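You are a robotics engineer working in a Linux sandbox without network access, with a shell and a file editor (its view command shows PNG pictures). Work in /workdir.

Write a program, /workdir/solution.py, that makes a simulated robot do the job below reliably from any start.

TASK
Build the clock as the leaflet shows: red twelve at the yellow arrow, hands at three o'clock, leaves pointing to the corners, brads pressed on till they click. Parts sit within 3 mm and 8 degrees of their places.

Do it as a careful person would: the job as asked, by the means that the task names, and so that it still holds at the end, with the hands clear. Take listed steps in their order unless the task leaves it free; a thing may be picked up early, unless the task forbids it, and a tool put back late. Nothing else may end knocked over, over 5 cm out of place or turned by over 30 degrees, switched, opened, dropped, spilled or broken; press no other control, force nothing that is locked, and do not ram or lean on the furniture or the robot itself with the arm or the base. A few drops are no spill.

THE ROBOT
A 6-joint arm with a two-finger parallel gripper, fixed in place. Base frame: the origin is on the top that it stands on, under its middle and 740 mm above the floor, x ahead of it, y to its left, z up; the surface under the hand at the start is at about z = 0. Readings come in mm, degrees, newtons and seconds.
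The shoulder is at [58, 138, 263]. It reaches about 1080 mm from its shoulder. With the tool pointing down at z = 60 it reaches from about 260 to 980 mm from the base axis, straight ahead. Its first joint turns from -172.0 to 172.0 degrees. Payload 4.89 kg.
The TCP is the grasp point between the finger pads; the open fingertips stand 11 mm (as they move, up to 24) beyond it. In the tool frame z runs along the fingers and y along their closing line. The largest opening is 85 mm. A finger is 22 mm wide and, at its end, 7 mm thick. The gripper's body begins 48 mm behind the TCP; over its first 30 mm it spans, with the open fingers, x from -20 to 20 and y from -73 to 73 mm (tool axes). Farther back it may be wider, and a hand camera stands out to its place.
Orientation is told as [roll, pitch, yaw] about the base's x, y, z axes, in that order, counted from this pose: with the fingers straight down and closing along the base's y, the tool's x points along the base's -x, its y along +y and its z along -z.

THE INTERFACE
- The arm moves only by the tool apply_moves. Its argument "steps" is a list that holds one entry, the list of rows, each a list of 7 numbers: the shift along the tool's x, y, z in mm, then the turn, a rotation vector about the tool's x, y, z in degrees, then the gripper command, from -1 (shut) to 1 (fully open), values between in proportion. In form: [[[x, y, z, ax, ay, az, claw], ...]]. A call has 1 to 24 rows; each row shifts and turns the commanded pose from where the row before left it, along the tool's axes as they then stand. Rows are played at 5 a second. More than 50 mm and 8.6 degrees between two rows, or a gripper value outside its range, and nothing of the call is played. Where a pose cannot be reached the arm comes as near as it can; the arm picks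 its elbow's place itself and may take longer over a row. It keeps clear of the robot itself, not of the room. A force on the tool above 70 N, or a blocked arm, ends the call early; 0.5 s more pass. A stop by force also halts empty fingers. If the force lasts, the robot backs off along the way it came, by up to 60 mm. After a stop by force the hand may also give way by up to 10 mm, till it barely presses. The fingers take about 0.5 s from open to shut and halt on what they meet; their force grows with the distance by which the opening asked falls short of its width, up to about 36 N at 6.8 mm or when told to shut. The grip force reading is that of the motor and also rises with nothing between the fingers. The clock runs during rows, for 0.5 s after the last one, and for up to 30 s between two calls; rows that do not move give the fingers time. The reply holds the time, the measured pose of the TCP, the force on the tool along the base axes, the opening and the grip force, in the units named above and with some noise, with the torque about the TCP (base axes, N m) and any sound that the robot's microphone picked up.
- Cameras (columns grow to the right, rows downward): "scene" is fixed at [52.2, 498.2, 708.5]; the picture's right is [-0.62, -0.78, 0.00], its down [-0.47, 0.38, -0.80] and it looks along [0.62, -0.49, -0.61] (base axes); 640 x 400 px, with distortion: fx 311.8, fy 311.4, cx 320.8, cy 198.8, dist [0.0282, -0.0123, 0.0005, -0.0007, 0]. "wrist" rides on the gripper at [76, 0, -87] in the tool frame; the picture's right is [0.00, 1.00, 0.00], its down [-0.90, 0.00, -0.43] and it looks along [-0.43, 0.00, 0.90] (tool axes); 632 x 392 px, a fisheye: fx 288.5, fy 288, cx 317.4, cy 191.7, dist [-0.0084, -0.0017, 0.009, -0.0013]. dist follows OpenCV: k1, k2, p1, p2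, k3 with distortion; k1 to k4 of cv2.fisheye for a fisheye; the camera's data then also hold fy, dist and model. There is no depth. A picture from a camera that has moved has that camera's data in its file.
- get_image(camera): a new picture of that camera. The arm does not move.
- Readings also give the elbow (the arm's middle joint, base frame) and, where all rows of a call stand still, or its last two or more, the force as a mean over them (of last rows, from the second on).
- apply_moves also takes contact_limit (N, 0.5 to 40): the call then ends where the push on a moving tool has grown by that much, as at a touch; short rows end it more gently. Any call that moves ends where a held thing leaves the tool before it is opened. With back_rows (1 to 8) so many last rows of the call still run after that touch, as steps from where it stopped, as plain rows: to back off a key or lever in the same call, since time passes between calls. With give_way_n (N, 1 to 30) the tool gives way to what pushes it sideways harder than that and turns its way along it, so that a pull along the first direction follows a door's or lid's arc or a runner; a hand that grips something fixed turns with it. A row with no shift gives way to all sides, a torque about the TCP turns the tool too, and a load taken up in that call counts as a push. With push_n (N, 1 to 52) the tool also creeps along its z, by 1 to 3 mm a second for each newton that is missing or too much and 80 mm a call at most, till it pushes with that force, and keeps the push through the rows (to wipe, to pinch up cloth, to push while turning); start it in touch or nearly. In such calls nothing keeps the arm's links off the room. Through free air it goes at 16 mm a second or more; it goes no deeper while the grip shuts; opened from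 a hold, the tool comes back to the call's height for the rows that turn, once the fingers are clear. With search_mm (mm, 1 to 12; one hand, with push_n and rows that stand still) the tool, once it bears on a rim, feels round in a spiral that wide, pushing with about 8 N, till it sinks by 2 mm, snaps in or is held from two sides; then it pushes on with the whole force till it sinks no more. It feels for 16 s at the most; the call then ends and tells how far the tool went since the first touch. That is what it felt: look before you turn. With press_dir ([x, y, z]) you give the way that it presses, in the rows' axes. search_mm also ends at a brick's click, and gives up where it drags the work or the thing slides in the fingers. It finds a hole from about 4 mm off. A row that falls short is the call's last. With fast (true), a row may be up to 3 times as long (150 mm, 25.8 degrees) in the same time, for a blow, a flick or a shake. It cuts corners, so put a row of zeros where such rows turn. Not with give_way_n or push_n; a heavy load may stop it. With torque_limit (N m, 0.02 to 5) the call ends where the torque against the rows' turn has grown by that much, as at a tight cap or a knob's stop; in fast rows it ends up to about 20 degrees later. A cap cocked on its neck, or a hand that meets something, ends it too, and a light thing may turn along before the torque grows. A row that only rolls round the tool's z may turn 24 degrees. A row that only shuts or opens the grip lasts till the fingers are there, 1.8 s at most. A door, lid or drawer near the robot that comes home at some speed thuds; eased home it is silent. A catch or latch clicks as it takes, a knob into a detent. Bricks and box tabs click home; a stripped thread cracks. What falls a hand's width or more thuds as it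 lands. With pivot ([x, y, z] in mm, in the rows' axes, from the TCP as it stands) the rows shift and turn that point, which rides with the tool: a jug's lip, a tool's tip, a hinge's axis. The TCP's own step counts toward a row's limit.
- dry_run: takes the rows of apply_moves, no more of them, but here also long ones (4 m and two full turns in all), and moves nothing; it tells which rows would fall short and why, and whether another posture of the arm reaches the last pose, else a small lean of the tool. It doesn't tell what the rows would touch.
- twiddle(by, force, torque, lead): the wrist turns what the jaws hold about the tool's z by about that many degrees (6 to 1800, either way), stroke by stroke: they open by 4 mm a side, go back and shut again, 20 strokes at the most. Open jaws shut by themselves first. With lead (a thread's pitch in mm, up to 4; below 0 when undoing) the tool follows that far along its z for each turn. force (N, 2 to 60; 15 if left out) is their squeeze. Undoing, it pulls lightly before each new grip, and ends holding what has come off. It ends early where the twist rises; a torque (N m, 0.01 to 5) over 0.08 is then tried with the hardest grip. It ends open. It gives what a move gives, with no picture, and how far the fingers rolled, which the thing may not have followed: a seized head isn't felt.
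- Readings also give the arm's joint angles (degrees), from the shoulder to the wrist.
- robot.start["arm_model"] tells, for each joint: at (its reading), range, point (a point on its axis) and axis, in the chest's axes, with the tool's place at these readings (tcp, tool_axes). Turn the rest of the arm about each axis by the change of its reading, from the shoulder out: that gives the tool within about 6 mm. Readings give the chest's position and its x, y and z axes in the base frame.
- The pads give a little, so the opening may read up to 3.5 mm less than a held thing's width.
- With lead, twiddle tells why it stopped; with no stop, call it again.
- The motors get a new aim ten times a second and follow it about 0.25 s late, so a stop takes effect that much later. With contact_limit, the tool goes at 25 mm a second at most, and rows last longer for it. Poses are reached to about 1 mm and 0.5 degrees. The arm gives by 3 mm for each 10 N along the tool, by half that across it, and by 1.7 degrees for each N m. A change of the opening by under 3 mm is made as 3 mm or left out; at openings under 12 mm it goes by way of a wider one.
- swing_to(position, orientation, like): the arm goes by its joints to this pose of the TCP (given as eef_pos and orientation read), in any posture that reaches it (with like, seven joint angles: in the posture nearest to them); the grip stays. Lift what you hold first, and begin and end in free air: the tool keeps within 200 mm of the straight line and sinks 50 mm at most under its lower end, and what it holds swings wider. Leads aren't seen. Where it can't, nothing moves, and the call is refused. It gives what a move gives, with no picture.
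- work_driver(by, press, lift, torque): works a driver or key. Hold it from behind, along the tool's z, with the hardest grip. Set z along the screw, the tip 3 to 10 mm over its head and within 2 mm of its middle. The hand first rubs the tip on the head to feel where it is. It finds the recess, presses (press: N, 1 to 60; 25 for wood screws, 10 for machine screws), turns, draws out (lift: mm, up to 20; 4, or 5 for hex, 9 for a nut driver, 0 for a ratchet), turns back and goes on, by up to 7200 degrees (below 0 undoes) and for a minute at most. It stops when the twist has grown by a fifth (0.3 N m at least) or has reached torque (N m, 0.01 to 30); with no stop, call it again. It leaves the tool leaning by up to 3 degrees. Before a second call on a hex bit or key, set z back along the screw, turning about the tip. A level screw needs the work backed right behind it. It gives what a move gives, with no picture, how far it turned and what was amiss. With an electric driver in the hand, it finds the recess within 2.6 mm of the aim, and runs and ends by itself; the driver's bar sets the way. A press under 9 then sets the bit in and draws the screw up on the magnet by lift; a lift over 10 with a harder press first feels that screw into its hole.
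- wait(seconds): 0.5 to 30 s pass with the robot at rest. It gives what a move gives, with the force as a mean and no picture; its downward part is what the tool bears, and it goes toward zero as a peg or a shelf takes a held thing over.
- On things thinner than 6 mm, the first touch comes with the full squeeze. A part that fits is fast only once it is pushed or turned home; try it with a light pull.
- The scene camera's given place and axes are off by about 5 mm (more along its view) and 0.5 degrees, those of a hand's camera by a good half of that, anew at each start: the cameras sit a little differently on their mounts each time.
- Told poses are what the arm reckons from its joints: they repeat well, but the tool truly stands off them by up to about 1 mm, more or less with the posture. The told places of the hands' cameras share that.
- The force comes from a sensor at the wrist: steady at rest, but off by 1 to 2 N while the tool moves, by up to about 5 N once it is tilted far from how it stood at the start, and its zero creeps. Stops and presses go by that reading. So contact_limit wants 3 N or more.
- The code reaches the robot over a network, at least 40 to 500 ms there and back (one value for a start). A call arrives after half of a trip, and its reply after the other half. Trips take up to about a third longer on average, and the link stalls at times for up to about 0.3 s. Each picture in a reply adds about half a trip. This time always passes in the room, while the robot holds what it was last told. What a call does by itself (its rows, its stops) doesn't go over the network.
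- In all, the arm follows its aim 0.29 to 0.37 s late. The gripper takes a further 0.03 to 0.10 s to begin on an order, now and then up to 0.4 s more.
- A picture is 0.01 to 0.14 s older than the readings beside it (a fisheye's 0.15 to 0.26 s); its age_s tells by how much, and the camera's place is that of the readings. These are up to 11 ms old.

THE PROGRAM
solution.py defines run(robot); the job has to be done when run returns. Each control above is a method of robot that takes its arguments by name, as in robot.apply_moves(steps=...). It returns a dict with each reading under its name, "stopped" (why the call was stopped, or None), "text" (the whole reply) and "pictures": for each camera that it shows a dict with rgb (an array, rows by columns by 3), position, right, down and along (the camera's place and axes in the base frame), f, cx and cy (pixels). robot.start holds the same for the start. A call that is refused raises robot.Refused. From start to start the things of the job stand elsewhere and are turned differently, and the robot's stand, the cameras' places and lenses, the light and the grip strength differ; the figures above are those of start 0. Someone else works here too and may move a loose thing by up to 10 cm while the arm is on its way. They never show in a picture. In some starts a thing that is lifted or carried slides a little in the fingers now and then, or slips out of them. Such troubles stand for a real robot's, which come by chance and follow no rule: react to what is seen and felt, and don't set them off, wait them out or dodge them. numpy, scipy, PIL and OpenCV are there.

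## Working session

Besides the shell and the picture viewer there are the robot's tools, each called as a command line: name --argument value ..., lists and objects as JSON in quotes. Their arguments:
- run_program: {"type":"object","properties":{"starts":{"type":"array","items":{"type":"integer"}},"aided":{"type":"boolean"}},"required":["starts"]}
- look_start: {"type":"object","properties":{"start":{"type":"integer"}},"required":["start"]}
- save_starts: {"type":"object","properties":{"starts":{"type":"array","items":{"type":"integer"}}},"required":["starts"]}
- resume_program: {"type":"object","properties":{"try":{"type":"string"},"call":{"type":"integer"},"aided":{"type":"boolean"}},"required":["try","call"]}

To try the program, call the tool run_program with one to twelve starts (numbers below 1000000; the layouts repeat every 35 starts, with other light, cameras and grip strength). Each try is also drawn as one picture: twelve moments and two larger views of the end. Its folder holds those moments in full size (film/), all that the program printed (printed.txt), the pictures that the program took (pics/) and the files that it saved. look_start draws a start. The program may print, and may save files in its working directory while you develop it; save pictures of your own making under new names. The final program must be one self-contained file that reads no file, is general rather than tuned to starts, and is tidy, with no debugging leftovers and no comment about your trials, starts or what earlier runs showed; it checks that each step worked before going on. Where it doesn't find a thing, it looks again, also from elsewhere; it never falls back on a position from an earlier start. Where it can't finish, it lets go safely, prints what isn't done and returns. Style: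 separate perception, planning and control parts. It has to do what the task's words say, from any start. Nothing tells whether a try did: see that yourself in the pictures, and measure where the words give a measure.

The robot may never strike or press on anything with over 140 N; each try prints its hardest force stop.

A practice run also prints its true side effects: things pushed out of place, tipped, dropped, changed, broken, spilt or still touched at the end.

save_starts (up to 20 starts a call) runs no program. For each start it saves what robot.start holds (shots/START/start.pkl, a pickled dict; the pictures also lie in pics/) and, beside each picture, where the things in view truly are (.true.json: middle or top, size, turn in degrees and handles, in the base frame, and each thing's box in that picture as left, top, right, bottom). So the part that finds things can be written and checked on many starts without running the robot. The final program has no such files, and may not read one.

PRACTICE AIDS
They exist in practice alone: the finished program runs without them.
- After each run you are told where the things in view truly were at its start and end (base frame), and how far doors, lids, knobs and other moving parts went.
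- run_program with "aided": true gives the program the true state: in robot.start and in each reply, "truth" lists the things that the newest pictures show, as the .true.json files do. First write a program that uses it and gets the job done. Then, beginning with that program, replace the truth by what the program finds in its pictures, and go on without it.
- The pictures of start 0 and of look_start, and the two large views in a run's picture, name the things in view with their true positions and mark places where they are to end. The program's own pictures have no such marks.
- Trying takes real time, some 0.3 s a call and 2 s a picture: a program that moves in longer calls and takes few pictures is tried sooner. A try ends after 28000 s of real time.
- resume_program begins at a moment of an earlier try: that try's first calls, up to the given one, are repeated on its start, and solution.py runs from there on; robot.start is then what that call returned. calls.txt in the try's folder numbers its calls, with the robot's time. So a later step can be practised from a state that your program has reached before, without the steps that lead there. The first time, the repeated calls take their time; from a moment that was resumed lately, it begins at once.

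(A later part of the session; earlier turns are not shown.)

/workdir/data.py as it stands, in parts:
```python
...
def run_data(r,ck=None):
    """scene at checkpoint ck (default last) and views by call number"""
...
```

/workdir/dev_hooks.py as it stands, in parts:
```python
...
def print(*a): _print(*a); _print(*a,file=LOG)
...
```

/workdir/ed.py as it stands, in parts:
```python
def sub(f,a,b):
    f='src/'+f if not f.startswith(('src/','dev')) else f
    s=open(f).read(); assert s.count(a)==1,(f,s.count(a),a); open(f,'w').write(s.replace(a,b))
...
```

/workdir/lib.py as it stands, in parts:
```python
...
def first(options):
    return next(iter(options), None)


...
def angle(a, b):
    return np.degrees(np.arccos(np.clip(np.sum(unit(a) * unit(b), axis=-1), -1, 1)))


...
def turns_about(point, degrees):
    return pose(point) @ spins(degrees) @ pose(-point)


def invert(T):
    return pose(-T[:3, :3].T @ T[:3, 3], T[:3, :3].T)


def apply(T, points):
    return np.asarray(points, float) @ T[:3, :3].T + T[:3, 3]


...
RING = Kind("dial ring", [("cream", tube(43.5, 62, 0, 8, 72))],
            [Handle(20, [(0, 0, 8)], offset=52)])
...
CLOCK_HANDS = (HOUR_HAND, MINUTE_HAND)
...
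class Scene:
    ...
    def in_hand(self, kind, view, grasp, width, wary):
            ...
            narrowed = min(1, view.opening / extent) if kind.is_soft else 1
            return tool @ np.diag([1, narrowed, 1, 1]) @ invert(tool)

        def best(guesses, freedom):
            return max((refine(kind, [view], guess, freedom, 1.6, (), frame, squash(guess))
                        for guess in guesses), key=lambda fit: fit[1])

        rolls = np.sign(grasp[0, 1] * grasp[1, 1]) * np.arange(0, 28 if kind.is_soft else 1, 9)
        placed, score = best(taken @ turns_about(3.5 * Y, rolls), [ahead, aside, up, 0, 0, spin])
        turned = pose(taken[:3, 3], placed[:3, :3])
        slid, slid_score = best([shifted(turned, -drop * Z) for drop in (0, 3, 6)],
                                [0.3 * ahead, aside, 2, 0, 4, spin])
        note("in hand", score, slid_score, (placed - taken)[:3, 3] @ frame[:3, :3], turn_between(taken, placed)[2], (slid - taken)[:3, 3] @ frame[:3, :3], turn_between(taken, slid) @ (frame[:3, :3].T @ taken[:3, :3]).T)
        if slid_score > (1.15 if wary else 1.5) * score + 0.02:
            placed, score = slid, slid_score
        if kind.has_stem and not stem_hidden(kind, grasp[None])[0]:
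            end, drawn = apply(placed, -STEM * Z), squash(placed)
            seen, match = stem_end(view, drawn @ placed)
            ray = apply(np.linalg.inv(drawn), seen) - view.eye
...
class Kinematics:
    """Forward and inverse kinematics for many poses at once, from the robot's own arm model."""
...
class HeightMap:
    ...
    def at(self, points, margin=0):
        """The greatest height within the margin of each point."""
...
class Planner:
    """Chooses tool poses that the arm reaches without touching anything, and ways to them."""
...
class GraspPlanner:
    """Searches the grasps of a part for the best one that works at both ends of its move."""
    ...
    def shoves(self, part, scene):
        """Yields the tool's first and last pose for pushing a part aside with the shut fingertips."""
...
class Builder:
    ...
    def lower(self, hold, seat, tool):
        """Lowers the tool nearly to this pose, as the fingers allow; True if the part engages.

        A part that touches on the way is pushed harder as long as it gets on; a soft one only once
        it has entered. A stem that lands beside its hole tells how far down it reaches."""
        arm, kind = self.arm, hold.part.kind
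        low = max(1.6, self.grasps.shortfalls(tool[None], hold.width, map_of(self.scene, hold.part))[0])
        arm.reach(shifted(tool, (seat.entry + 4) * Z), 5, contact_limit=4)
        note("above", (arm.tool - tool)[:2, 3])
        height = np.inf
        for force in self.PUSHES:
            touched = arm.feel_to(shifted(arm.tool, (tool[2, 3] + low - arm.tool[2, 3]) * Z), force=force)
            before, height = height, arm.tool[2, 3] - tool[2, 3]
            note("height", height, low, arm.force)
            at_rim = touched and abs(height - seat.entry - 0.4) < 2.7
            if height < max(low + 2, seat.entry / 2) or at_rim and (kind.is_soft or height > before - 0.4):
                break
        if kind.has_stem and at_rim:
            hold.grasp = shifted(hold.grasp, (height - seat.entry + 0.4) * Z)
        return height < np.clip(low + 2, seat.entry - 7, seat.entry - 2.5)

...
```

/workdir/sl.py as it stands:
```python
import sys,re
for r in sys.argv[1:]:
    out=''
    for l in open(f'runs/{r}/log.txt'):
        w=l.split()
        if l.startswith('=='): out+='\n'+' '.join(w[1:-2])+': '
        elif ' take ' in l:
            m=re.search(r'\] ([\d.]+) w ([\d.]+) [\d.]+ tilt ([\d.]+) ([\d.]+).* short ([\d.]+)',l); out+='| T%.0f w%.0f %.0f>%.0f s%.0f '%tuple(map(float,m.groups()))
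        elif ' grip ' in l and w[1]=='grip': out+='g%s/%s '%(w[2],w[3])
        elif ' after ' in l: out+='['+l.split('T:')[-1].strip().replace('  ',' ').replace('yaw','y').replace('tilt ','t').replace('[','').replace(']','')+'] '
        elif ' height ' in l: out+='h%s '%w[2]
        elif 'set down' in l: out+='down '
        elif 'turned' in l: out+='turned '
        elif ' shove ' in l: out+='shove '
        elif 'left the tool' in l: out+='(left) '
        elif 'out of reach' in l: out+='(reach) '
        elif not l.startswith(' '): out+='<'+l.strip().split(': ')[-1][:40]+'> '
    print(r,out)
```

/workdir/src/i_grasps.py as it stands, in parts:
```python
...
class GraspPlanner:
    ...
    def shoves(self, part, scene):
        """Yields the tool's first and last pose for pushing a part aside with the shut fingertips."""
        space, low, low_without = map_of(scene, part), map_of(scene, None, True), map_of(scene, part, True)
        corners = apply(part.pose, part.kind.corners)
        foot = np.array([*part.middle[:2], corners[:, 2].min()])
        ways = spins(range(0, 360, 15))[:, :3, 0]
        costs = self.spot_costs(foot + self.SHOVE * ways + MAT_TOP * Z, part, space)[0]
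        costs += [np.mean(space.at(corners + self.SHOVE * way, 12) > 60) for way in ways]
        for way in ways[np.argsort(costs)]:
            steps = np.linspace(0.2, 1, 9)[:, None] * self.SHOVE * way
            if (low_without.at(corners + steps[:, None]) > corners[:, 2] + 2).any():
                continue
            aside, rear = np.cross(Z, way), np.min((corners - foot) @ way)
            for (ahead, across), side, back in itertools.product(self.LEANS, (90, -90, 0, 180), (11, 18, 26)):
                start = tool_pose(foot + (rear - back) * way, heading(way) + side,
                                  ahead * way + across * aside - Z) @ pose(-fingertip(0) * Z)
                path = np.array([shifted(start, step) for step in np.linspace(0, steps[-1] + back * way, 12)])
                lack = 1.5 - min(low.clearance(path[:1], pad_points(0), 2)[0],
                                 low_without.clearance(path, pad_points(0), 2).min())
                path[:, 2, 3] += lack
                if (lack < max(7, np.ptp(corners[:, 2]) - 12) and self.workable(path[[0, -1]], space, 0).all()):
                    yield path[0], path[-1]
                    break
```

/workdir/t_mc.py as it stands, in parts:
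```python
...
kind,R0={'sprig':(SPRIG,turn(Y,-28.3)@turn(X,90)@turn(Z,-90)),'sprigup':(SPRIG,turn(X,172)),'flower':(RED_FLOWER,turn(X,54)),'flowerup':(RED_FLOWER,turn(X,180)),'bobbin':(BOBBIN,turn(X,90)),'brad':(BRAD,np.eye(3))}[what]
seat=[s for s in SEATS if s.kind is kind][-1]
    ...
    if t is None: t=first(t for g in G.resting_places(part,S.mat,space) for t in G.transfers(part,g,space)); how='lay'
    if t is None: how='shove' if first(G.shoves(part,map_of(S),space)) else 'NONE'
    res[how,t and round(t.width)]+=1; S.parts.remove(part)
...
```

```bash
cd /workdir && python3 sl.py 045_start13; awk '/lower leaves t=/,0' runs/045_start13/log.txt | cut -c1-200 | head -90
```

```text
045_start13 
#827 minute hand: shove | T0 w14 0>0 s0 g13.6/22.2 [ 0.7 -0.4 -0.5 y+0.6 t1/1] h2.29 
#871 brad of the teal gear: | T0 w16 0>0 s0 g15.7/21.8 [none] h1.53 
#900 brad of the gold gear: | T0 w16 0>0 s0 g16.0/21.2 [none] h1.59 
#928 brad of the white gear: | T0 w16 0>0 s0 g15.7/21.8 [none] h1.4 
#963 brad of the orange gear: | T0 w16 0>0 s0 g15.7/22.3 [none] h1.04 
#989 brad of the hands: | T0 w16 0>0 s0 g16.0/21.5 [none] h2.06 
#1016 blue flower: | T0 w35 18>18 s0 g35.2/22.0 [-0.9 0.3 1.  y+0.0 t1/0] h2.08 
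#1035 upper red flower: | T0 w35 18>18 s0 g33.9/21.0 [-1.3 1.2 1.3 y+0.0 t1/0] h11.86 h1.26 
#1056 yellow flower: | T35 w35 13>24 s0 g35.2/21.3 [-0.6 1.2 -1.  y+0.0 t1/0] h12.07 h12.27 [-1.2 1.2 -0.5 y+0.0 t4/0] h11.71 h2.11 
#1096 lower red flower: | T0 w35 18>18 s0 g34.7/21.6 [-0.3 -0.2 0.8 y+0.0 t2/0] h1.12 
#1119 upper leaves: | T0 w43 18>18 s0 g33.6/2.3 [ 1.6 0.4 -0.4 y+1.7 t0/0] h2.29 | T0 w16 0>0 s0 g13.6/6.5 turned 
#1170 lower leaves: | T172 w6 43>48 s0 g4.8/18.8 down | T91 w43 61>30 s7 g34.7/4.0 (left) <the part has slipped out of the fingers> | T81 w40 7>12 s0 <the part does not seem to lie as it did> | T66 w43 18>48 s7 g34.4/4.2 [-0.6 -0.7 0.7 y+10.5 t1/0] h14.77 <the part is not in its seat> | T60 w16 18>18 s0 g13.6/8.4 down | T90 w44 43>48 s6 g36.5/5.8 down <the part did not go into its seat> | T90 w43 60>30 s8 (left) g33.6/2.4 [ 1.  1.8 -1.1 y-2.3 t2/0] [ 0.5 1.9 -1.1 y-2.2 t1/0] h8.91 | T0 w16 12>12 s0 g13.6/6.8 turned 
#1364 audit: <BUILT> 
#1384 end: 
== #1170 lower leaves t=2268 cpu=43
    1177 take leaf sprig [ 193.44 -326.01   13.15] 172.07 w 6.0 5.5 tilt 42.56 48.0 tip [-7.93  0.   -8.9 ] short 0.0
    1183 measure 1.4 [-0.04  0.03 -0.  ] 0.18
    1183 gap -1.83
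    1183 measured [ 0.05 -0.02 -0.02] [0.15 0.02 0.1 ] T:[ 0.5 -1.2  0.8] yaw+0.1 tilt 172/172
    1187 grip 4.8 18.8 [-0.64  0.01  0.63]
    1192 set down [577.44 263.51  23.98] 89.8
    1201 take leaf sprig [575.57 267.02  15.16] 90.59 w 42.78 5.5 tilt 60.61 30.03 tip [-1.01 12.36 -0.32] short 6.64
    1205 measure 1.25 [-0.11 -0.11  0.3 ] 1.2
    1205 gap -1.2
    1205 measured [-0.24 -0.16  0.45] [-0.33 -0.4   1.08] T:[-0.1  0.6  1.4] yaw-1.0 tilt 90/90
    1209 grip 34.7 4.0 [0.2  0.13 0.22]
   #1212  [353.6, 81.9, 106.4] F [-0.3, 0.4, 0.0] op 32.3 0.2 {'stopped in row 21': 'the held thing left the tool; the commanded pose is now the measured one'}
lower leaves: the part has slipped out of the fingers
    1225 take leaf sprig [308.65  91.88  18.7 ] 80.96 w 40.12 4.0 tilt 6.97 12.0 tip [7.86 6.46 0.59] short 0.0
    1230 measure 1.17 [-0.66  1.12 -4.44] 20.09
lower leaves: the part does not seem to lie as it did
    1237 take leaf sprig [308.71  92.09  15.75] 65.5 w 42.78 2.5 tilt 18.17 47.97 tip [5.86 9.78 2.04] short 7.02
    1242 measure 1.19 [-0.08  0.01 -0.04] 0.39
    1242 gap 0.42
    1242 measured [-0.02  0.01 -0.46] [ 0.18 -0.14  0.32] T:[ 0.3  0.1 -1.1] yaw+3.4 tilt 67/65
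    1246 grip 34.4 4.2 [-0.36 -0.05 -1.27]
    1250 plaque 0.74 [ 0.13  0.28 -0.36]
    1253 before T:[-0.9 -0.   0.5] yaw+2.8 tilt 1/0
    1253 in hand 0.42 0.45 [-1.56  0.64  0.3 ] -7.67 [-2.24  0.19  0.05] [ -0.43   6.41 -15.22]
    1253 stem 0.94 [-0.04 -0.73  0.01]
    1253 after  T:[-0.6 -0.7  0.7] yaw+10.5 tilt 1/0
    1253 line up 22.46 22.46 6.43
    1254 above [ 0.44 -0.24]
    1255 height 14.77 6.43 [ 1.2 -0.7 -0.2]
    1258 plaque 0.43 [-0.81 -1.67  0.29]
    1258 on seat 0.42 [-0.08 -0.02  0.69] [-0.01 -0.04 40.61]
    1266 plaque 0.76 [-0.04 -0.22  0.26]
    1266 on seat 0.48 [0.28 0.43 1.72] [-0.   -0.04 21.7 ]
    1266 seated T:[-0.9 -4.4 -6.4] yaw+13.4 tilt 61/0 T:[ 0.5 -9.1 -4.7] yaw+35.1 tilt 61/0
lower leaves: the part is not in its seat
    1272 take leaf sprig [305.78  20.92  34.63] 60.47 w 16.0 4.0 tilt 17.99 18.0 tip [0.   2.36 5.73] short 0.0
    1276 measure 1.29 [-0.04 -0.01  0.19] 0.53
    1276 gap -0.5
    1276 measured [ 0.1  -0.17  0.14] [ 0.4  -0.04  0.33] T:[ 0.6  1.3 -0.1] yaw-0.5 tilt 61/60
    1280 grip 13.6 8.4 [ 0.45  0.36 -0.01]
    1285 set down [543.56 286.09  42.81] 90.1
    1294 take leaf sprig [508.49 303.63  15.28] 89.94 w 44.44 4.0 tilt 43.44 48.04 tip [-3.9  11.62  3.47] short 5.51
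    1299 measure 1.24 [ 0.01 -0.04  0.07] 0.17
    1299 gap -1.22
    1299 measured [ 0.04 -0.05  0.07] [-0.11 -0.03 -0.13] T:[ 0.  -1.2  1.4] yaw-1.1 tilt 90/90
    1303 grip 36.5 5.8 [-0.03 -0.1  -0.53]
    1307 set down [550.96 283.55  19.25] 89.7
lower leaves: the part did not go into its seat
    1316 take leaf sprig [548.8  285.94  15.36] 89.65 w 42.78 5.5 tilt 59.65 30.03 tip [-1.9  11.89 -2.06] short 8.37
    1320 measure 1.26 [ 0.04 -0.12  0.04] 0.39
    1320 gap -1.04
    1320 measured [ 0.09 -0.17 -0.03] [-0.17  0.23 -0.26] T:[-0.1  0.3  1.2] yaw-1.6 tilt 90/90
   #1323  [568.1, 279.1, 30.7] F [-0.9, -1.5, -0.7] op 36.5 0.0 {'stopped in row 4': 'the held thing left the tool; the commanded pose is now the measured one'}
    1324 grip 33.6 2.4 [ 0.43  0.33 -0.32]
    1328 plaque 0.67 [0.7  0.27 0.17]
    1331 before T:[ 3.1  0.6 -1.5] yaw-10.9 tilt 2/0
    1331 in hand 0.5 0.51 [ 0.39 -1.83  0.54] -8.62 [-0.   -1.84  0.51] [-0.04  0.95 -9.05]
    1331 stem 0.97 [-0.63 -0.51 -1.23]
    1331 after  T:[ 1.   1.8 -1.1] yaw-2.3 tilt 2/0
    1331 line up -38.74 -53.74 7.88
    1334 plaque 0.76 [ 0.04 -0.35 -0.12]
    1337 before T:[ 0.7  1.4 -1.8] yaw-2.1 tilt 1/0
    1337 in hand 0.49 0.49 [-0.02  0.01  1.55] 0.11 [0.06 0.02 1.4 ] [ 0.    0.92 -0.59]
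    1337 stem 0.95 [-0.53 -0.49 -1.06]
    1337 after  T:[ 0.5  1.9 -1.1] yaw-2.2 tilt 1/0
    1337 line up -53.63 -53.63 8.38
    1340 above [-0.73  0.81]
    1341 height 8.91 8.38 [-0.1  0.3  1.5]
    1344 plaque 0.57 [-0.25  0.97  0.43]
    1344 on seat 1.3 [0.23 0.02 0.43] [  0.02  -0.03 -57.54]
    1351 plaque 0.67 [-0.63 -0.51 -0.03]
    1351 on seat 1.42 [ 0.42 -0.34  0.22] [  0.02  -0.03 -57.89]
    1351 seated T:[ 2.   0.4 -0.3] yaw-0.2 tilt 0/0 T:[ 8.5 12.2 -0. ] yaw-58.1 tilt 0/0
    1351 take leaf sprig [312.9   28.98  28.27] 0.0 w 16.0 5.5 tilt 12.0 12.0 tip [-0.   -7.03  3.49] short 0.0
    1355 measure 1.48 [0.1  0.16 0.12] 0.01
    1355 measured [ 0.25  0.33 -0.22] [-0.03 -0.    0.13] T:[ 1.7  0.1 -0. ] yaw-0.1 tilt 0/0
    1359 grip 13.6 6.8 [-0.13  0.04  0.23]
    1360 turned sprig -58.03 0.0 [-0.5, -0.5, -0.3]
    1363 plaque 0.62 [-0.56  0.08  0.03]
    1363 on seat 1.49 [0.56 0.4  1.28] [ 0.   -0.04 -0.35]
    1363 seated T:[ 1.5  0.4 -1.4] yaw+0.3 tilt 0/0 T:[ 2.1  0.9 -0.1] yaw-0.0 tilt 0/0
== #1364 audit t=2668 cpu=95
    1371 plaque 0.84 [ 0.48  0.02 -0.39]
    1371 on seat 1.12 [ 0.63 -0.81 -0.44] [ 0.74  0.29 -0.  ]
    1371 audit dial ring T:[ 0.9 -0.5  0.8] yaw-0.9 tilt 0/1
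    1371 on seat 1.06 [-0.27  0.34 -0.56] [-0.02 -0.03 -2.52]
    1371 audit hour hand T:[ 0.8 -0.5  1.5] yaw+0.6 tilt 0/0
    1371 on seat 0.86 [-0.06 -0.09 -1.71] [-0.03  0.02  1.05]
    1371 audit minute hand T:[ 1.  -0.2  1.7] yaw+0.0 tilt 3/0
```

```bash
cd /workdir && for r in 040_start12 040_start14 040_start16 040_start11 040_start13 040_start15; do awk '/hour hand t=/,/brad of the teal/' runs/$r/log.txt | grep -E "==|measured|before|in hand|after|height|seated" | cut -c1-150; done
```

```text
== #284 hour hand t=398 cpu=80
    288 measured [ 0.3  -0.33 -0.52] [-0.    0.    0.17] T:[ 0.3 -0.8 -0.4] yaw-0.2 tilt 0/0
    300 before T:[-0.3 -0.8  0.2] yaw-0.3 tilt 1/0
    300 in hand 0.45 0.47 [1.36 0.04 0.  ] -0.84 [1.22 0.   1.  ] [ 0.03 -4.26 -1.42]
    300 after  T:[ 1.1 -1.   0.2] yaw+0.5 tilt 1/0
    302 height 2.03 1.6 [ 0.3 -0.3  0.7]
    305 seated T:[-0.8 -0.6  0.2] yaw-0.6 tilt 0/0 T:[-0.8 -0.2  0.2] yaw-3.2 tilt 0/0
== #306 minute hand t=432 cpu=82
    311 measured [ 0.09 -0.32  0.25] [-0.   -0.    0.02] T:[-0.3 -0.5 -0.3] yaw+0.1 tilt 0/0
    321 before T:[-0.5 -0.6 -0.4] yaw+1.7 tilt 1/0
    321 in hand 0.49 0.5 [ 0.6  -0.22  0.  ] 2.3 [ 1.15 -0.22 -0.36] [-0.07 -3.58  2.39]
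    321 after  T:[ 0.2  0.6 -0.3] yaw-0.6 tilt 1/0
    325 height 2.48 1.6 [0.2 0.3 0.7]
    328 seated T:[-0.5 -1.5  0.3] yaw+0.2 tilt 3/0 T:[-0.6 -1.4 -0.6] yaw-0.2 tilt 3/0
== #329 brad of the teal gear t=473 cpu=83
== #240 hour hand t=346 cpu=77
    244 measured [-0.03 -0.19  0.27] [ 0.  -0.  -0.2] T:[0.6 0.3 0.7] yaw-0.3 tilt 0/0
    255 before T:[-0.4  2.8  0.3] yaw-10.3 tilt 0/0
    255 in hand 0.48 0.55 [-1.39  0.13  0.  ] -10.35 [ 0.67  0.15 -2.15] [  0.45  -4.93 -10.93]
    255 after  T:[-0.9  0.4  0.3] yaw+0.0 tilt 0/0
    258 height 1.64 1.6 [0.  0.5 0.9]
    261 seated T:[0.3 0.2 0.7] yaw-0.7 tilt 0/0 T:[1.  0.2 1. ] yaw+0.8 tilt 0/0
== #262 minute hand t=379 cpu=79
    267 measured [-0.01  0.2   0.53] [ 0.   -0.    0.05] T:[-0.2  0.4 -0.3] yaw+0.0 tilt 0/0
    277 before T:[0.4 0.1 0.6] yaw+0.7 tilt 0/0
    277 in hand 0.44 0.52 [-0.63  0.2   0.  ] -0.31 [ 1.22  0.29 -2.51] [ 0.01 -4.57 -0.16]
    277 after  T:[-0.2 -0.2  0.5] yaw+1.0 tilt 0/0
    279 height 1.17 1.6 [-0.3  0.2  1.1]
    282 seated T:[ 1.2 -0.5  1.2] yaw+0.4 tilt 2/0 T:[ 1.2 -0.2 -0.1] yaw+0.9 tilt 2/0
== #283 brad of the teal gear t=418 cpu=81
== #286 hour hand t=414 cpu=79
    291 measured [ 0.59 -0.62 -0.33] [ 0.   -0.   -0.17] T:[ 0.4 -0.1 -0.3] yaw-0.2 tilt 0/0
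    301 before T:[-0.4  0.8  0.6] yaw-5.2 tilt 3/0
    301 in hand 0.5 0.57 [-1.    0.17  0.  ] -5.39 [ 0.48  0.19 -0.66] [ 0.33 -6.91 -6.1 ]
    301 after  T:[-1.  -0.6  0.6] yaw+0.2 tilt 3/0
    304 height 0.82 1.6 [-0.3 -0.3  0.6]
    307 seated T:[0.6 0.5 0.3] yaw-0.2 tilt 0/0 T:[0.9 0.7 0.6] yaw+0.0 tilt 0/0
== #308 minute hand t=454 cpu=81
    313 measured [ 0.17 -0.61  0.41] [ 0.   -0.   -0.03] T:[ 0.6  0.2 -0.3] yaw+0.2 tilt 0/0
    323 before T:[ 1.2  0.7 -1.4] yaw-1.1 tilt 1/0
    323 in hand 0.53 0.54 [-0.31  0.28  0.  ] -2.43 [ 0.61  0.33 -1.3 ] [ 0.04 -1.94 -2.41]
    323 after  T:[ 0.9 -0.6 -1.3] yaw+1.3 tilt 1/0
    326 height 1.0 1.6 [0.5 0.  0.3]
    329 seated T:[0.6 0.2 0.7] yaw+0.1 tilt 1/0 T:[ 1.1  0.8 -0.3] yaw+1.1 tilt 1/0
== #330 brad of the teal gear t=495 cpu=83
== #240 hour hand t=405 cpu=67
    245 measured [0.55 0.03 0.04] [0. 0. 0.] T:[-0.3 -0.1 -0.4] yaw+0.0 tilt 0/0
    255 before T:[-0.5  1.8  2.9] yaw-7.2 tilt 6/0
    255 in hand 0.46 0.56 [-1.34 -0.12  0.  ] -6.0 [ 1.66 -0.18 -2.88] [ 0.41 -7.83 -6.82]
    255 after  T:[-1.4  0.5  2.9] yaw-1.2 tilt 6/0
    258 height 26.27 1.6 [-0.1  0.4  1.3]
    259 height 26.17 1.6 [-0.2  0.4  0.3]
    263 before T:[-1.1  0.3  2.6] yaw-1.1 tilt 4/0
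    263 in hand 0.45 0.52 [-0.19 -0.09  0.  ] -0.39 [ 1.81 -0.15 -1.56] [ 0.02 -6.78 -1.23]
    263 after  T:[-1.3  0.3  2.6] yaw-0.7 tilt 4/0
    266 height 26.27 1.6 [-0.2  0.1  0.4]
    267 height 26.17 1.6 [-0.7  0.6 -0.2]
    271 before T:[-2.   0.3  1.2] yaw-0.7 tilt 3/0
    271 in hand 0.43 0.47 [ 0.25 -0.15  0.  ] 0.3 [ 1.72 -0.23 -1.19] [-0.01 -5.58 -0.57]
    271 after  T:[-1.8  0.5  1.2] yaw-1.0 tilt 3/0
    274 height 20.07 1.6 [-0.7  0.6 -0.7]
    275 height 3.47 1.6 [-0.6  3.7  1.5]
    278 seated T:[-0.   0.5  1.4] yaw-0.0 tilt 0/0 T:[-0.   0.8  1. ] yaw-0.9 tilt 0/0
== #279 minute hand t=468 cpu=69
    284 measured [ 0.13 -0.22  0.48] [ 0. -0. -0.] T:[-0.3  0.2 -0.3] yaw+0.3 tilt 0/0
    294 before T:[-0.4 -2.5 -0.2] yaw+5.1 tilt 1/0
    294 in hand 0.47 0.49 [-0.24 -0.26  0.  ] 5.7 [ 0.77 -0.26 -0.92] [-0.18 -3.52  5.91]
    294 after  T:[-0.5  0.  -0.2] yaw-0.6 tilt 1/0
    296 height 1.77 1.6 [-0.3  0.4  0.4]
    299 seated T:[-0.2  0.4 -0.8] yaw+0.6 tilt 4/0 T:[ 0.1  0.7 -1.2] yaw+0.1 tilt 4/0
== #300 brad of the teal gear t=510 cpu=71
== #226 hour hand t=376 cpu=65
    231 measured [0.3  0.24 0.65] [ 0.   -0.   -0.67] T:[ 1.  -0.5 -0.3] yaw-0.4 tilt 0/0
    242 before T:[ 0.1 -0.  -0.3] yaw-2.2 tilt 1/0
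    242 in hand 0.52 0.54 [-0.48  0.23  0.  ] -2.59 [ 0.32  0.23 -0.38] [ 0.1  -4.28 -3.22]
    242 after  T:[-0.2 -0.8 -0.3] yaw+0.4 tilt 1/0
    244 height 1.98 1.6 [ 0.7 -0.8 -0.1]
    247 seated T:[ 1.2 -0.3  0.8] yaw+0.0 tilt 0/0 T:[0.6 0.5 1.1] yaw-2.2 tilt 0/0
== #248 minute hand t=420 cpu=67
    253 measured [-0.03 -0.1   0.84] [ 0.   -0.   -0.04] T:[ 1.3  0.  -0.3] yaw+0.1 tilt 0/0
   #258  [594.6, 245.3, 80.4] F [0.0, 0.8, -0.5] op 0.0 15.5 {'stopped in row 6': 'the held thing left the tool; the commanded pose is now the measure
    276 measured [-0.   -0.01  0.07] [ 0.22 -0.04 -0.03] T:[ 1.1 -0.3  0.7] yaw+0.3 tilt 170/170
    295 measured [ 0.17 -0.3   0.22] [-1.06 -0.52 -0.  ] T:[ 1.  -0.5  0.5] yaw+0.2 tilt 170/170
    315 measured [ 0.06  0.15 -0.01] [ 0.38  0.04 -0.01] T:[ 0.6 -0.2  0.5] yaw-0.2 tilt 170/170
    335 measured [-0.07 -0.12 -0.06] [-0.46 -0.22  0.01] T:[ 1.3 -0.2  0.7] yaw-0.4 tilt 170/171
    355 measured [ 0.09 -0.2   0.24] [-0.85 -0.22  0.02] T:[0.4 0.1 0.5] yaw+0.1 tilt 170/170
    374 measured [-0.16 -0.75 -0.25] [-1.96 -0.29  0.06] T:[0.7 0.3 0.8] yaw-0.1 tilt 170/171
    393 measured [-0.11  0.17  0.01] [ 0.49 -0.36  0.02] T:[ 1.3 -0.5  0.8] yaw+0.1 tilt 170/170
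    412 measured [ 0.11 -0.07  0.11] [-0.51  0.02  0.09] T:[0.4 0.1 0.6] yaw+0.3 tilt 170/170
   #417  [629.6, 235.9, 63.8] F [-0.5, -0.7, -0.6] op 0.0 16.6 {'stopped in row 10': 'the held thing left the tool; the commanded pose is now the meas
    434 measured [ 0.08 -0.63 -0.14] [-1.44 -0.57  0.03] T:[0.6 0.1 0.5] yaw+0.1 tilt 170/170
    455 measured [-0.07  0.36 -0.12] [ 0.82 -0.15  0.13] T:[ 0.7 -0.2  0.6] yaw+0.3 tilt 170/171
    476 measured [0.12 0.52 0.16] [ 1.53 -0.07 -0.2 ] T:[0.4 0.2 1.4] yaw+0.4 tilt 170/171
    496 measured [-0.25  0.05  0.11] [-0.4  -0.41 -0.  ] T:[ 0.8 -0.1  0.7] yaw-0.4 tilt 170/170
    531 measured [0.11 0.06 0.08] [ 0.37  0.22 -0.12] T:[0.9 0.1 0.5] yaw+0.4 tilt 170/170
    552 measured [-0.1   0.27 -0.2 ] [ 0.57 -0.04  0.01] T:[ 0.9 -0.2  1.4] yaw+0.7 tilt 170/171
== #568 end t=1043 cpu=125
```

```bash
cd /workdir && python3 - <<'E'
from ed import *
sub('src/e_scene.py','''        placed, score = best(taken @ turns_about(3.5 * Y, rolls), [ahead, aside, up, 0, 0, spin])
''','''        placed, score = best(taken @ turns_about(3.5 * Y, rolls),
                             [ahead * (0.2 if kind in CLOCK_HANDS else 1), aside, up, 0, 0, spin])
''')
sub('src/n_builder.py','''at_rim = touched and abs(height - seat.entry - 0.4) < 2.7''','''at_rim = touched and -2.3 < height - seat.entry < (3.1 if kind.has_stem else 7)''')
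sub('src/n_builder.py','''        if kind.has_stem and at_rim:''','''        if at_rim and kind is not RING:''')
sub('src/n_builder.py','''it has entered. A stem that lands beside its hole tells how far down it reaches."""''','''it has entered. One that lands beside its hole or post tells how far down it reaches."""''')
E
./build.sh; grep -n "==\|shove" runs/041_start11/log.txt | head; sed -i 's/first(G.shoves(part,map_of(S),space))/first(G.shoves(part,S))/' t_mc.py
cat > t.py <<'E'
import lib; lib.note=lambda *a:None
from data import *
S,V=run_data('040_start11'); print({k:v['name'] for k,v in V.C.items()})
ck=max(V.C); P=Planner(Kinematics(V.C[ck]['start'])); G=GraspPlanner(P)
for p in S.parts:
    if p.seat is None:
        t0=time.time(); s=first(G.shoves(p,S)); print(p.kind.name,apply(invert(S.leaflet),p.middle),p.tilt,s and (s[0][:3,3],s[1][:3,3],angle(s[0][:3,2],-Z)),time.time()-t0)
E
OMP_NUM_THREADS=1 python3 t.py
```

```text
1:== #484 yellow flower t=788 cpu=1
2:    497 shove [ 494.52 -254.84   23.55] [ 518.02 -295.54   23.55] [ 518.8 -295.5   23.7]
3:    512 shove [ 515.13 -267.06   23.42] [ 542.13 -313.82   23.42] [ 542.1 -314.    23.8]
25:== #565 lower red flower t=965 cpu=22
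41:== #595 upper leaves t=1017 cpu=25
58:== #625 lower leaves t=1082 cpu=34
74:== #655 audit t=1137 cpu=39
97:== #676 end t=1176 cpu=44
{80: 'dial ring', 103: 'bobbin for the white gear', 122: 'bobbin for the orange gear', 141: 'teal gear', 160: 'gold gear', 186: 'white gear', 212: 'orange gear', 240: 'hour hand', 279: 'minute hand', 300: 'brad of the teal gear', 329: 'brad of the gold gear', 355: 'brad of the white gear', 388: 'brad of the orange gear', 415: 'brad of the hands', 442: 'blue flower', 463: 'upper red flower', 483: 'yellow flower', 587: 'end'}
red flower [414.66   6.7   13.29] 56.15832426568781 None 0.22696137428283691
yellow flower [217.25  80.87  14.96] 51.76203927752344 (array([ 491.69, -251.46,   23.55]), array([ 515.19, -292.16,   23.55]), np.float64(57.99461679200667)) 1.9463930130004883
leaf sprig [ 358.49 -147.8    30.73] 0.00011459665254114654 None 0.21498346328735352
leaf sprig [ 358.39 -217.72   30.57] 0.00011459347208369784 None 0.21538400650024414
```

```bash
cd /workdir && python3 - <<'E'
from ed import *
sub('src/i_grasps.py','''            if (low_without.at(corners + steps[:, None]) > corners[:, 2] + 2).any():''','''            if (low_without.at(corners + steps[:, None]) > np.maximum(corners[:, 2], foot[2] + 3) + 2).any():''')
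E
./build.sh; OMP_NUM_THREADS=1 python3 t.py; python3 mk.py dev_run.py
```

```text
{80: 'dial ring', 103: 'bobbin for the white gear', 122: 'bobbin for the orange gear', 141: 'teal gear', 160: 'gold gear', 186: 'white gear', 212: 'orange gear', 240: 'hour hand', 279: 'minute hand', 300: 'brad of the teal gear', 329: 'brad of the gold gear', 355: 'brad of the white gear', 388: 'brad of the orange gear', 415: 'brad of the hands', 442: 'blue flower', 463: 'upper red flower', 483: 'yellow flower', 587: 'end'}
red flower [414.66   6.7   13.29] 56.15832426568781 (array([ 313.23, -334.91,   33.5 ]), array([ 346.47, -368.14,   33.5 ]), np.float64(0.00016206414022627367)) 0.46465039253234863
yellow flower [217.25  80.87  14.96] 51.76203927752344 (array([ 491.69, -251.46,   23.55]), array([ 515.19, -292.16,   23.55]), np.float64(57.99461679200667)) 2.5209763050079346
leaf sprig [ 358.49 -147.8    30.73] 0.00011459665254114654 None 0.1768801212310791
leaf sprig [ 358.39 -217.72   30.57] 0.00011459347208369784 None 0.18053936958312988
```

run_program --starts '[15,17,18,19,20,21]' --aided true

```text
start 15: the program ran to its end; ended at 2015 s after 1545 calls; force stops 0; side effects: none; picture: runs/046_start15/film.png
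truly, at the start (base frame, mm): clock plaque middle [449.0, 104.0, 35.0], turned 138.0 degrees; cream dial ring middle [283.0, -120.0, 12.0], turned -95.0 degrees; short hour hand middle [565.0, 218.0, 13.0], turned -45.0 degrees; long minute hand middle [631.0, 285.0, 12.0], turned -45.0 degrees; gold gear middle [682.0, 95.0, 14.0], turned -135.0 degrees; teal gear middle [618.0, 174.0, 14.0], turned 164.0 degrees; orange gear middle [795.0, 180.0, 14.0], turned 176.0 degrees; wooden bobbin middle [748.0, 102.0, 15.0], turned 9.0 degrees; white gear middle [678.0, 260.0, 14.0], turned 27.0 degrees; wooden bobbin middle [745.0, 332.0, 15.0], turned -124.0 degrees; red cast flower middle [339.0, -374.0, 16.0], turned -64.0 degrees; yellow cast flower middle [399.0, -300.0, 16.0], turned -59.0 degrees; red cast flower middle [286.0, -399.0, 14.0], turned -136.0 degrees; blue cast flower middle [435.0, -166.0, 28.0], turned -135.0 degrees; green leaf sprig middle [173.0, -193.0, 26.0], turned 135.0 degrees; green leaf sprig middle [179.0, -313.0, 14.0], turned -122.0 degrees
truly, at the end (base frame, mm): clock plaque middle [451.0, 104.0, 35.0], turned 138.0 degrees; cream dial ring middle [450.0, 104.0, 32.0], turned 138.0 degrees; short hour hand middle [441.0, 114.0, 42.0], turned 48.0 degrees; long minute hand middle [435.0, 87.0, 49.0], turned 139.0 degrees; gold gear middle [488.0, 0.0, 34.0], turned -147.0 degrees; teal gear middle [559.0, 84.0, 34.0], turned 151.0 degrees; orange gear middle [517.0, 47.0, 47.0], turned 164.0 degrees; wooden bobbin middle [445.0, 16.0, 34.0], turned 56.0 degrees; white gear middle [445.0, 17.0, 47.0], turned 1.0 degrees; wooden bobbin middle [518.0, 48.0, 34.0], turned -153.0 degrees; red cast flower middle [339.0, -374.0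, 16.0], turned -64.0 degrees; yellow cast flower middle [399.0, -300.0, 16.0], turned -59.0 degrees; red cast flower middle [286.0, -398.0, 15.0], turned -137.0 degrees; blue cast flower middle [435.0, -166.0, 28.0], turned -135.0 degrees; green leaf sprig middle [174.0, -193.0, 26.0], turned 135.0 degrees; green leaf sprig middle [179.0, -313.0, 14.0], turned -122.0 degrees
bobbin for the white gear: the part does not seem to lie as it did
brad of the teal gear: the part is not in its seat
brad of the teal gear: there is no way to grip the part
brad of the hands: the jaws did not close on the part as planned
brad of the hands: the part did not go into its seat
brad of the hands: the part did not go into its seat
brad of the hands: the part did not go into its seat
brad of the hands: the part did not go into its seat
brad of the hands: the part did not go into its seat
brad of the hands: the part did not go into its seat
brad of the hands: the part did not go into its seat
brad of the hands: the part did not go into its seat
brad of the hands: the part did not go into its seat
brad of the hands: the part did not go into its seat
brad of the hands: the part did not go into its seat
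brad of the hands: the part did not go into its seat
brad of the hands: the part did not go into its seat
brad of the hands: the part did not go into its seat
brad of the hands: the part did not go into its seat
FAILED the brad of the hands could not be put in place

start 17: the program ran to its end; ended at 915 s after 592 calls; force stops 0; side effects: none; picture: runs/046_start17/film.png
truly, at the start (base frame, mm): clock plaque middle [442.0, 53.0, 35.0], turned -135.0 degrees; cream dial ring middle [283.0, -120.0, 12.0], turned -95.0 degrees; short hour hand middle [565.0, 218.0, 13.0], turned -45.0 degrees; long minute hand middle [631.0, 285.0, 12.0], turned -45.0 degrees; gold gear middle [682.0, 95.0, 14.0], turned -135.0 degrees; teal gear middle [598.0, 202.0, 14.0], turned -166.0 degrees; orange gear middle [686.0, 242.0, 14.0], turned 135.0 degrees; wooden bobbin middle [713.0, 318.0, 15.0], turned 73.0 degrees; white gear middle [825.0, 105.0, 6.0], turned -96.0 degrees; wooden bobbin middle [762.0, 136.0, 15.0], turned -55.0 degrees; red cast flower middle [348.0, -345.0, 16.0], turned -112.0 degrees; yellow cast flower middle [310.0, -410.0, 16.0], turned 30.0 degrees; red cast flower middle [251.0, -356.0, 16.0], turned 114.0 degrees; blue cast flower middle [435.0, -166.0, 28.0], turned -135.0 degrees; green leaf sprig middle [173.0, -193.0, 26.0], turned 135.0 degrees; green leaf sprig middle [195.0, -289.0, 9.0], turned -40.0 degrees
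truly, at the end (base frame, mm): clock plaque middle [442.0, 53.0, 35.0], turned -135.0 degrees; cream dial ring middle [443.0, 52.0, 32.0], turned -137.0 degrees; short hour hand middle [432.0, 44.0, 43.0], turned 133.0 degrees; long minute hand middle [459.0, 36.0, 51.0], turned -135.0 degrees; gold gear middle [548.0, 84.0, 34.0], turned -135.0 degrees; teal gear middle [469.0, 161.0, 34.0], turned -161.0 degrees; orange gear middle [502.0, 117.0, 47.0], turned 119.0 degrees; wooden bobbin middle [503.0, 117.0, 35.0], turned 68.0 degrees; white gear middle [530.0, 43.0, 47.0], turned -112.0 degrees; wooden bobbin middle [529.0, 43.0, 35.0], turned -84.0 degrees; red cast flower middle [353.0, 58.0, 30.0], turned -174.0 degrees; yellow cast flower middle [355.0, 2.0, 30.0], turned 30.0 degrees; red cast flower middle [393.0, -36.0, 30.0], turned 145.0 degrees; blue cast flower middle [448.0, -38.0, 30.0], turned -135.0 degrees; green leaf sprig middle [418.0, -90.0, 28.0], turned 179.0 degrees; green leaf sprig middle [299.0, 29.0, 28.0], turned 92.0 degrees
BUILT

start 18: the program ran to its end; ended at 1172 s after 779 calls; force stops 0; side effects: none; picture: runs/046_start18/film.png
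truly, at the start (base frame, mm): clock plaque middle [513.0, 124.0, 35.0], turned -135.0 degrees; cream dial ring middle [354.0, -50.0, 12.0], turned -95.0 degrees; short hour hand middle [635.0, 289.0, 13.0], turned -45.0 degrees; long minute hand middle [702.0, 356.0, 12.0], turned -45.0 degrees; gold gear middle [753.0, 166.0, 14.0], turned -135.0 degrees; teal gear middle [689.0, 230.0, 14.0], turned -135.0 degrees; orange gear middle [936.0, 278.0, 14.0], turned 80.0 degrees; wooden bobbin middle [879.0, 227.0, 15.0], turned 173.0 degrees; white gear middle [759.0, 261.0, 14.0], turned 26.0 degrees; wooden bobbin middle [851.0, 399.0, 7.0], turned 103.0 degrees; red cast flower middle [429.0, -267.0, 16.0], turned -124.0 degrees; yellow cast flower middle [496.0, -206.0, 16.0], turned 138.0 degrees; red cast flower middle [333.0, -284.0, 24.0], turned 42.0 degrees; blue cast flower middle [506.0, -96.0, 28.0], turned -135.0 degrees; green leaf sprig middle [244.0, -122.0, 26.0], turned 135.0 degrees; green leaf sprig middle [250.0, -257.0, 12.0], turned 12.0 degrees
truly, at the end (base frame, mm): clock plaque middle [513.0, 124.0, 35.0], turned -135.0 degrees; cream dial ring middle [514.0, 124.0, 32.0], turned -135.0 degrees; short hour hand middle [503.0, 116.0, 43.0], turned 135.0 degrees; long minute hand middle [528.0, 108.0, 51.0], turned -136.0 degrees; gold gear middle [619.0, 156.0, 34.0], turned -135.0 degrees; teal gear middle [539.0, 233.0, 34.0], turned -136.0 degrees; orange gear middle [573.0, 189.0, 47.0], turned 66.0 degrees; wooden bobbin middle [600.0, 114.0, 35.0], turned 171.0 degrees; white gear middle [601.0, 114.0, 47.0], turned 12.0 degrees; wooden bobbin middle [573.0, 189.0, 35.0], turned 71.0 degrees; red cast flower middle [423.0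, 130.0, 30.0], turned -78.0 degrees; yellow cast flower middle [425.0, 75.0, 30.0], turned 152.0 degrees; red cast flower middle [463.0, 36.0, 30.0], turned 132.0 degrees; blue cast flower middle [518.0, 34.0, 30.0], turned -135.0 degrees; green leaf sprig middle [486.0, -19.0, 28.0], turned 177.0 degrees; green leaf sprig middle [370.0, 102.0, 28.0], turned 93.0 degrees
brad of the teal gear: the part does not seem to lie as it did
lower leaves: the part is not in its seat
BUILT

start 19: the program ran to its end; ended at 935 s after 657 calls; force stops 0; side effects: none; picture: runs/046_start19/film.png
truly, at the start (base frame, mm): clock plaque middle [513.0, 124.0, 35.0], turned -135.0 degrees; cream dial ring middle [354.0, -49.0, 12.0], turned -95.0 degrees; short hour hand middle [635.0, 289.0, 13.0], turned -45.0 degrees; long minute hand middle [702.0, 356.0, 12.0], turned -45.0 degrees; gold gear middle [753.0, 166.0, 14.0], turned -135.0 degrees; teal gear middle [689.0, 230.0, 14.0], turned -135.0 degrees; orange gear middle [867.0, 372.0, 13.0], turned 166.0 degrees; wooden bobbin middle [844.0, 214.0, 15.0], turned 143.0 degrees; white gear middle [735.0, 339.0, 14.0], turned 180.0 degrees; wooden bobbin middle [796.0, 262.0, 15.0], turned -28.0 degrees; red cast flower middle [457.0, -240.0, 16.0], turned 131.0 degrees; yellow cast flower middle [357.0, -244.0, 28.0], turned -135.0 degrees; red cast flower middle [355.0, -321.0, 16.0], turned -25.0 degrees; blue cast flower middle [536.0, -76.0, 19.0], turned 135.0 degrees; green leaf sprig middle [244.0, -122.0, 26.0], turned 135.0 degrees; green leaf sprig middle [294.0, -172.0, 26.0], turned 135.0 degrees
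truly, at the end (base frame, mm): clock plaque middle [513.0, 124.0, 35.0], turned -135.0 degrees; cream dial ring middle [514.0, 124.0, 32.0], turned -134.0 degrees; short hour hand middle [503.0, 114.0, 43.0], turned 134.0 degrees; long minute hand middle [529.0, 108.0, 51.0], turned -137.0 degrees; gold gear middle [619.0, 156.0, 34.0], turned -135.0 degrees; teal gear middle [540.0, 232.0, 34.0], turned -136.0 degrees; orange gear middle [573.0, 188.0, 47.0], turned 137.0 degrees; wooden bobbin middle [600.0, 115.0, 35.0], turned 150.0 degrees; white gear middle [601.0, 114.0, 47.0], turned 159.0 degrees; wooden bobbin middle [573.0, 189.0, 35.0], turned -43.0 degrees; red cast flower middle [424.0, 129.0, 30.0], turned 170.0 degrees; yellow cast flower middle [426.0, 73.0, 30.0], turned -90.0 degrees; red cast flower middle [463.0, 34.0, 30.0], turned 20.0 degrees; blue cast flower middle [519.0, 33.0, 30.0], turned -169.0 degrees; green leaf sprig middle [489.0, -19.0, 28.0], turned -179.0 degrees; green leaf sprig middle [371.0, 100.0, 28.0], turned 92.0 degrees
brad of the hands: there is no way to grip the part
audit ['dial ring']
BUILT

start 20: the program ran to its end; ended at 1135 s after 771 calls; force stops 0; side effects: none; picture: runs/046_start20/film.png
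truly, at the start (base frame, mm): clock plaque middle [442.0, 53.0, 35.0], turned -135.0 degrees; cream dial ring middle [283.0, -120.0, 12.0], turned -95.0 degrees; short hour hand middle [565.0, 218.0, 13.0], turned -45.0 degrees; long minute hand middle [631.0, 285.0, 12.0], turned -45.0 degrees; gold gear middle [672.0, 132.0, 14.0], turned -96.0 degrees; teal gear middle [578.0, 162.0, 14.0], turned 41.0 degrees; orange gear middle [718.0, 220.0, 14.0], turned -129.0 degrees; wooden bobbin middle [791.0, 260.0, 15.0], turned -16.0 degrees; white gear middle [876.0, 188.0, 11.0], turned 30.0 degrees; wooden bobbin middle [757.0, 99.0, 15.0], turned 86.0 degrees; red cast flower middle [359.0, -199.0, 24.0], turned -86.0 degrees; yellow cast flower middle [348.0, -361.0, 16.0], turned 48.0 degrees; red cast flower middle [243.0, -359.0, 16.0], turned 162.0 degrees; blue cast flower middle [435.0, -166.0, 28.0], turned -135.0 degrees; green leaf sprig middle [173.0, -193.0, 26.0], turned 135.0 degrees; green leaf sprig middle [210.0, -258.0, 20.0], turned 5.0 degrees
truly, at the end (base frame, mm): clock plaque middle [442.0, 53.0, 35.0], turned -135.0 degrees; cream dial ring middle [442.0, 53.0, 32.0], turned -136.0 degrees; short hour hand middle [433.0, 44.0, 43.0], turned 135.0 degrees; long minute hand middle [459.0, 37.0, 51.0], turned -135.0 degrees; gold gear middle [548.0, 85.0, 34.0], turned -97.0 degrees; teal gear middle [469.0, 162.0, 34.0], turned 40.0 degrees; orange gear middle [503.0, 117.0, 47.0], turned -129.0 degrees; wooden bobbin middle [530.0, 44.0, 35.0], turned -38.0 degrees; white gear middle [530.0, 44.0, 47.0], turned 93.0 degrees; wooden bobbin middle [503.0, 118.0, 35.0], turned 129.0 degrees; red cast flower middle [394.0, -36.0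, 30.0], turned -87.0 degrees; yellow cast flower middle [355.0, 2.0, 30.0], turned 59.0 degrees; red cast flower middle [352.0, 57.0, 30.0], turned 178.0 degrees; blue cast flower middle [448.0, -38.0, 30.0], turned -134.0 degrees; green leaf sprig middle [300.0, 30.0, 28.0], turned 92.0 degrees; silver brad middle [468.0, 161.0, 47.0], turned -78.0 degrees
brad of the gold gear: the part does not seem to lie as it did
brad of the hands: there is no way to grip the part
lower leaves: the part does not seem to lie as it did
lower leaves: the part has slipped out of the fingers
lower leaves: the part has slipped out of the fingers
lower leaves: the part has slipped out of the fingers
BUILT

start 21: the program ran to its end; ended at 1779 s after 1138 calls; force stops 0; side effects: none; picture: runs/046_start21/film.png
truly, at the start (base frame, mm): clock plaque middle [396.0, 8.0, 35.0], turned -135.0 degrees; cream dial ring middle [237.0, -165.0, 12.0], turned -95.0 degrees; short hour hand middle [519.0, 173.0, 13.0], turned -45.0 degrees; long minute hand middle [586.0, 240.0, 12.0], turned -45.0 degrees; gold gear middle [637.0, 51.0, 14.0], turned -135.0 degrees; teal gear middle [573.0, 114.0, 14.0], turned -135.0 degrees; orange gear middle [660.0, 167.0, 14.0], turned -52.0 degrees; wooden bobbin middle [670.0, 232.0, 15.0], turned 125.0 degrees; white gear middle [825.0, 191.0, 11.0], turned 101.0 degrees; red cast flower middle [340.0, -260.0, 28.0], turned -135.0 degrees; yellow cast flower middle [300.0, -402.0, 16.0], turned -146.0 degrees; red cast flower middle [354.0, -381.0, 16.0], turned 108.0 degrees; blue cast flower middle [389.0, -211.0, 28.0], turned -135.0 degrees; green leaf sprig middle [128.0, -238.0, 26.0], turned 135.0 degrees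; green leaf sprig middle [134.0, -334.0, 16.0], turned 170.0 degrees; silver brad middle [548.0, 15.0, 14.0], turned -153.0 degrees
truly, at the end (base frame, mm): clock plaque middle [395.0, 9.0, 35.0], turned -135.0 degrees; cream dial ring middle [396.0, 8.0, 32.0], turned -136.0 degrees; short hour hand middle [385.0, -1.0, 43.0], turned 132.0 degrees; long minute hand middle [412.0, -7.0, 51.0], turned -134.0 degrees; gold gear middle [501.0, 40.0, 34.0], turned -134.0 degrees; teal gear middle [422.0, 118.0, 34.0], turned -135.0 degrees; orange gear middle [456.0, 73.0, 47.0], turned -67.0 degrees; wooden bobbin middle [482.0, -2.0, 35.0], turned 97.0 degrees; white gear middle [483.0, -1.0, 47.0], turned 43.0 degrees; wooden bobbin middle [456.0, 72.0, 35.0], turned -126.0 degrees; red cast flower middle [345.0, -80.0, 30.0], turned -165.0 degrees; yellow cast flower middle [307.0, -41.0, 30.0], turned 167.0 degrees; red cast flower middle [306.0, 15.0, 30.0], turned 179.0 degrees; blue cast flower middle [400.0, -82.0, 30.0], turned -155.0 degrees; green leaf sprig middle [583.0, 208.0, 22.0], turned 90.0 degrees; green leaf sprig middle [370.0, -134.0, 28.0], turned 178.0 degrees
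blue flower: the part did not go into its seat
upper leaves: there is no way to grip the part
upper leaves: there is no way to grip the part
lower leaves: the part did not go into its seat
lower leaves: the part did not go into its seat
lower leaves: the part did not go into its seat
lower leaves: the part has slipped out of the fingers
lower leaves: the part did not go into its seat
lower leaves: the part did not go into its seat
lower leaves: the part has slipped out of the fingers
lower leaves: the part did not go into its seat
lower leaves: the part did not go into its seat
lower leaves: the part did not go into its seat
lower leaves: the part did not go into its seat
lower leaves: the part did not go into its seat
lower leaves: the part did not go into its seat
FAILED the lower leaves could not be put in place
```

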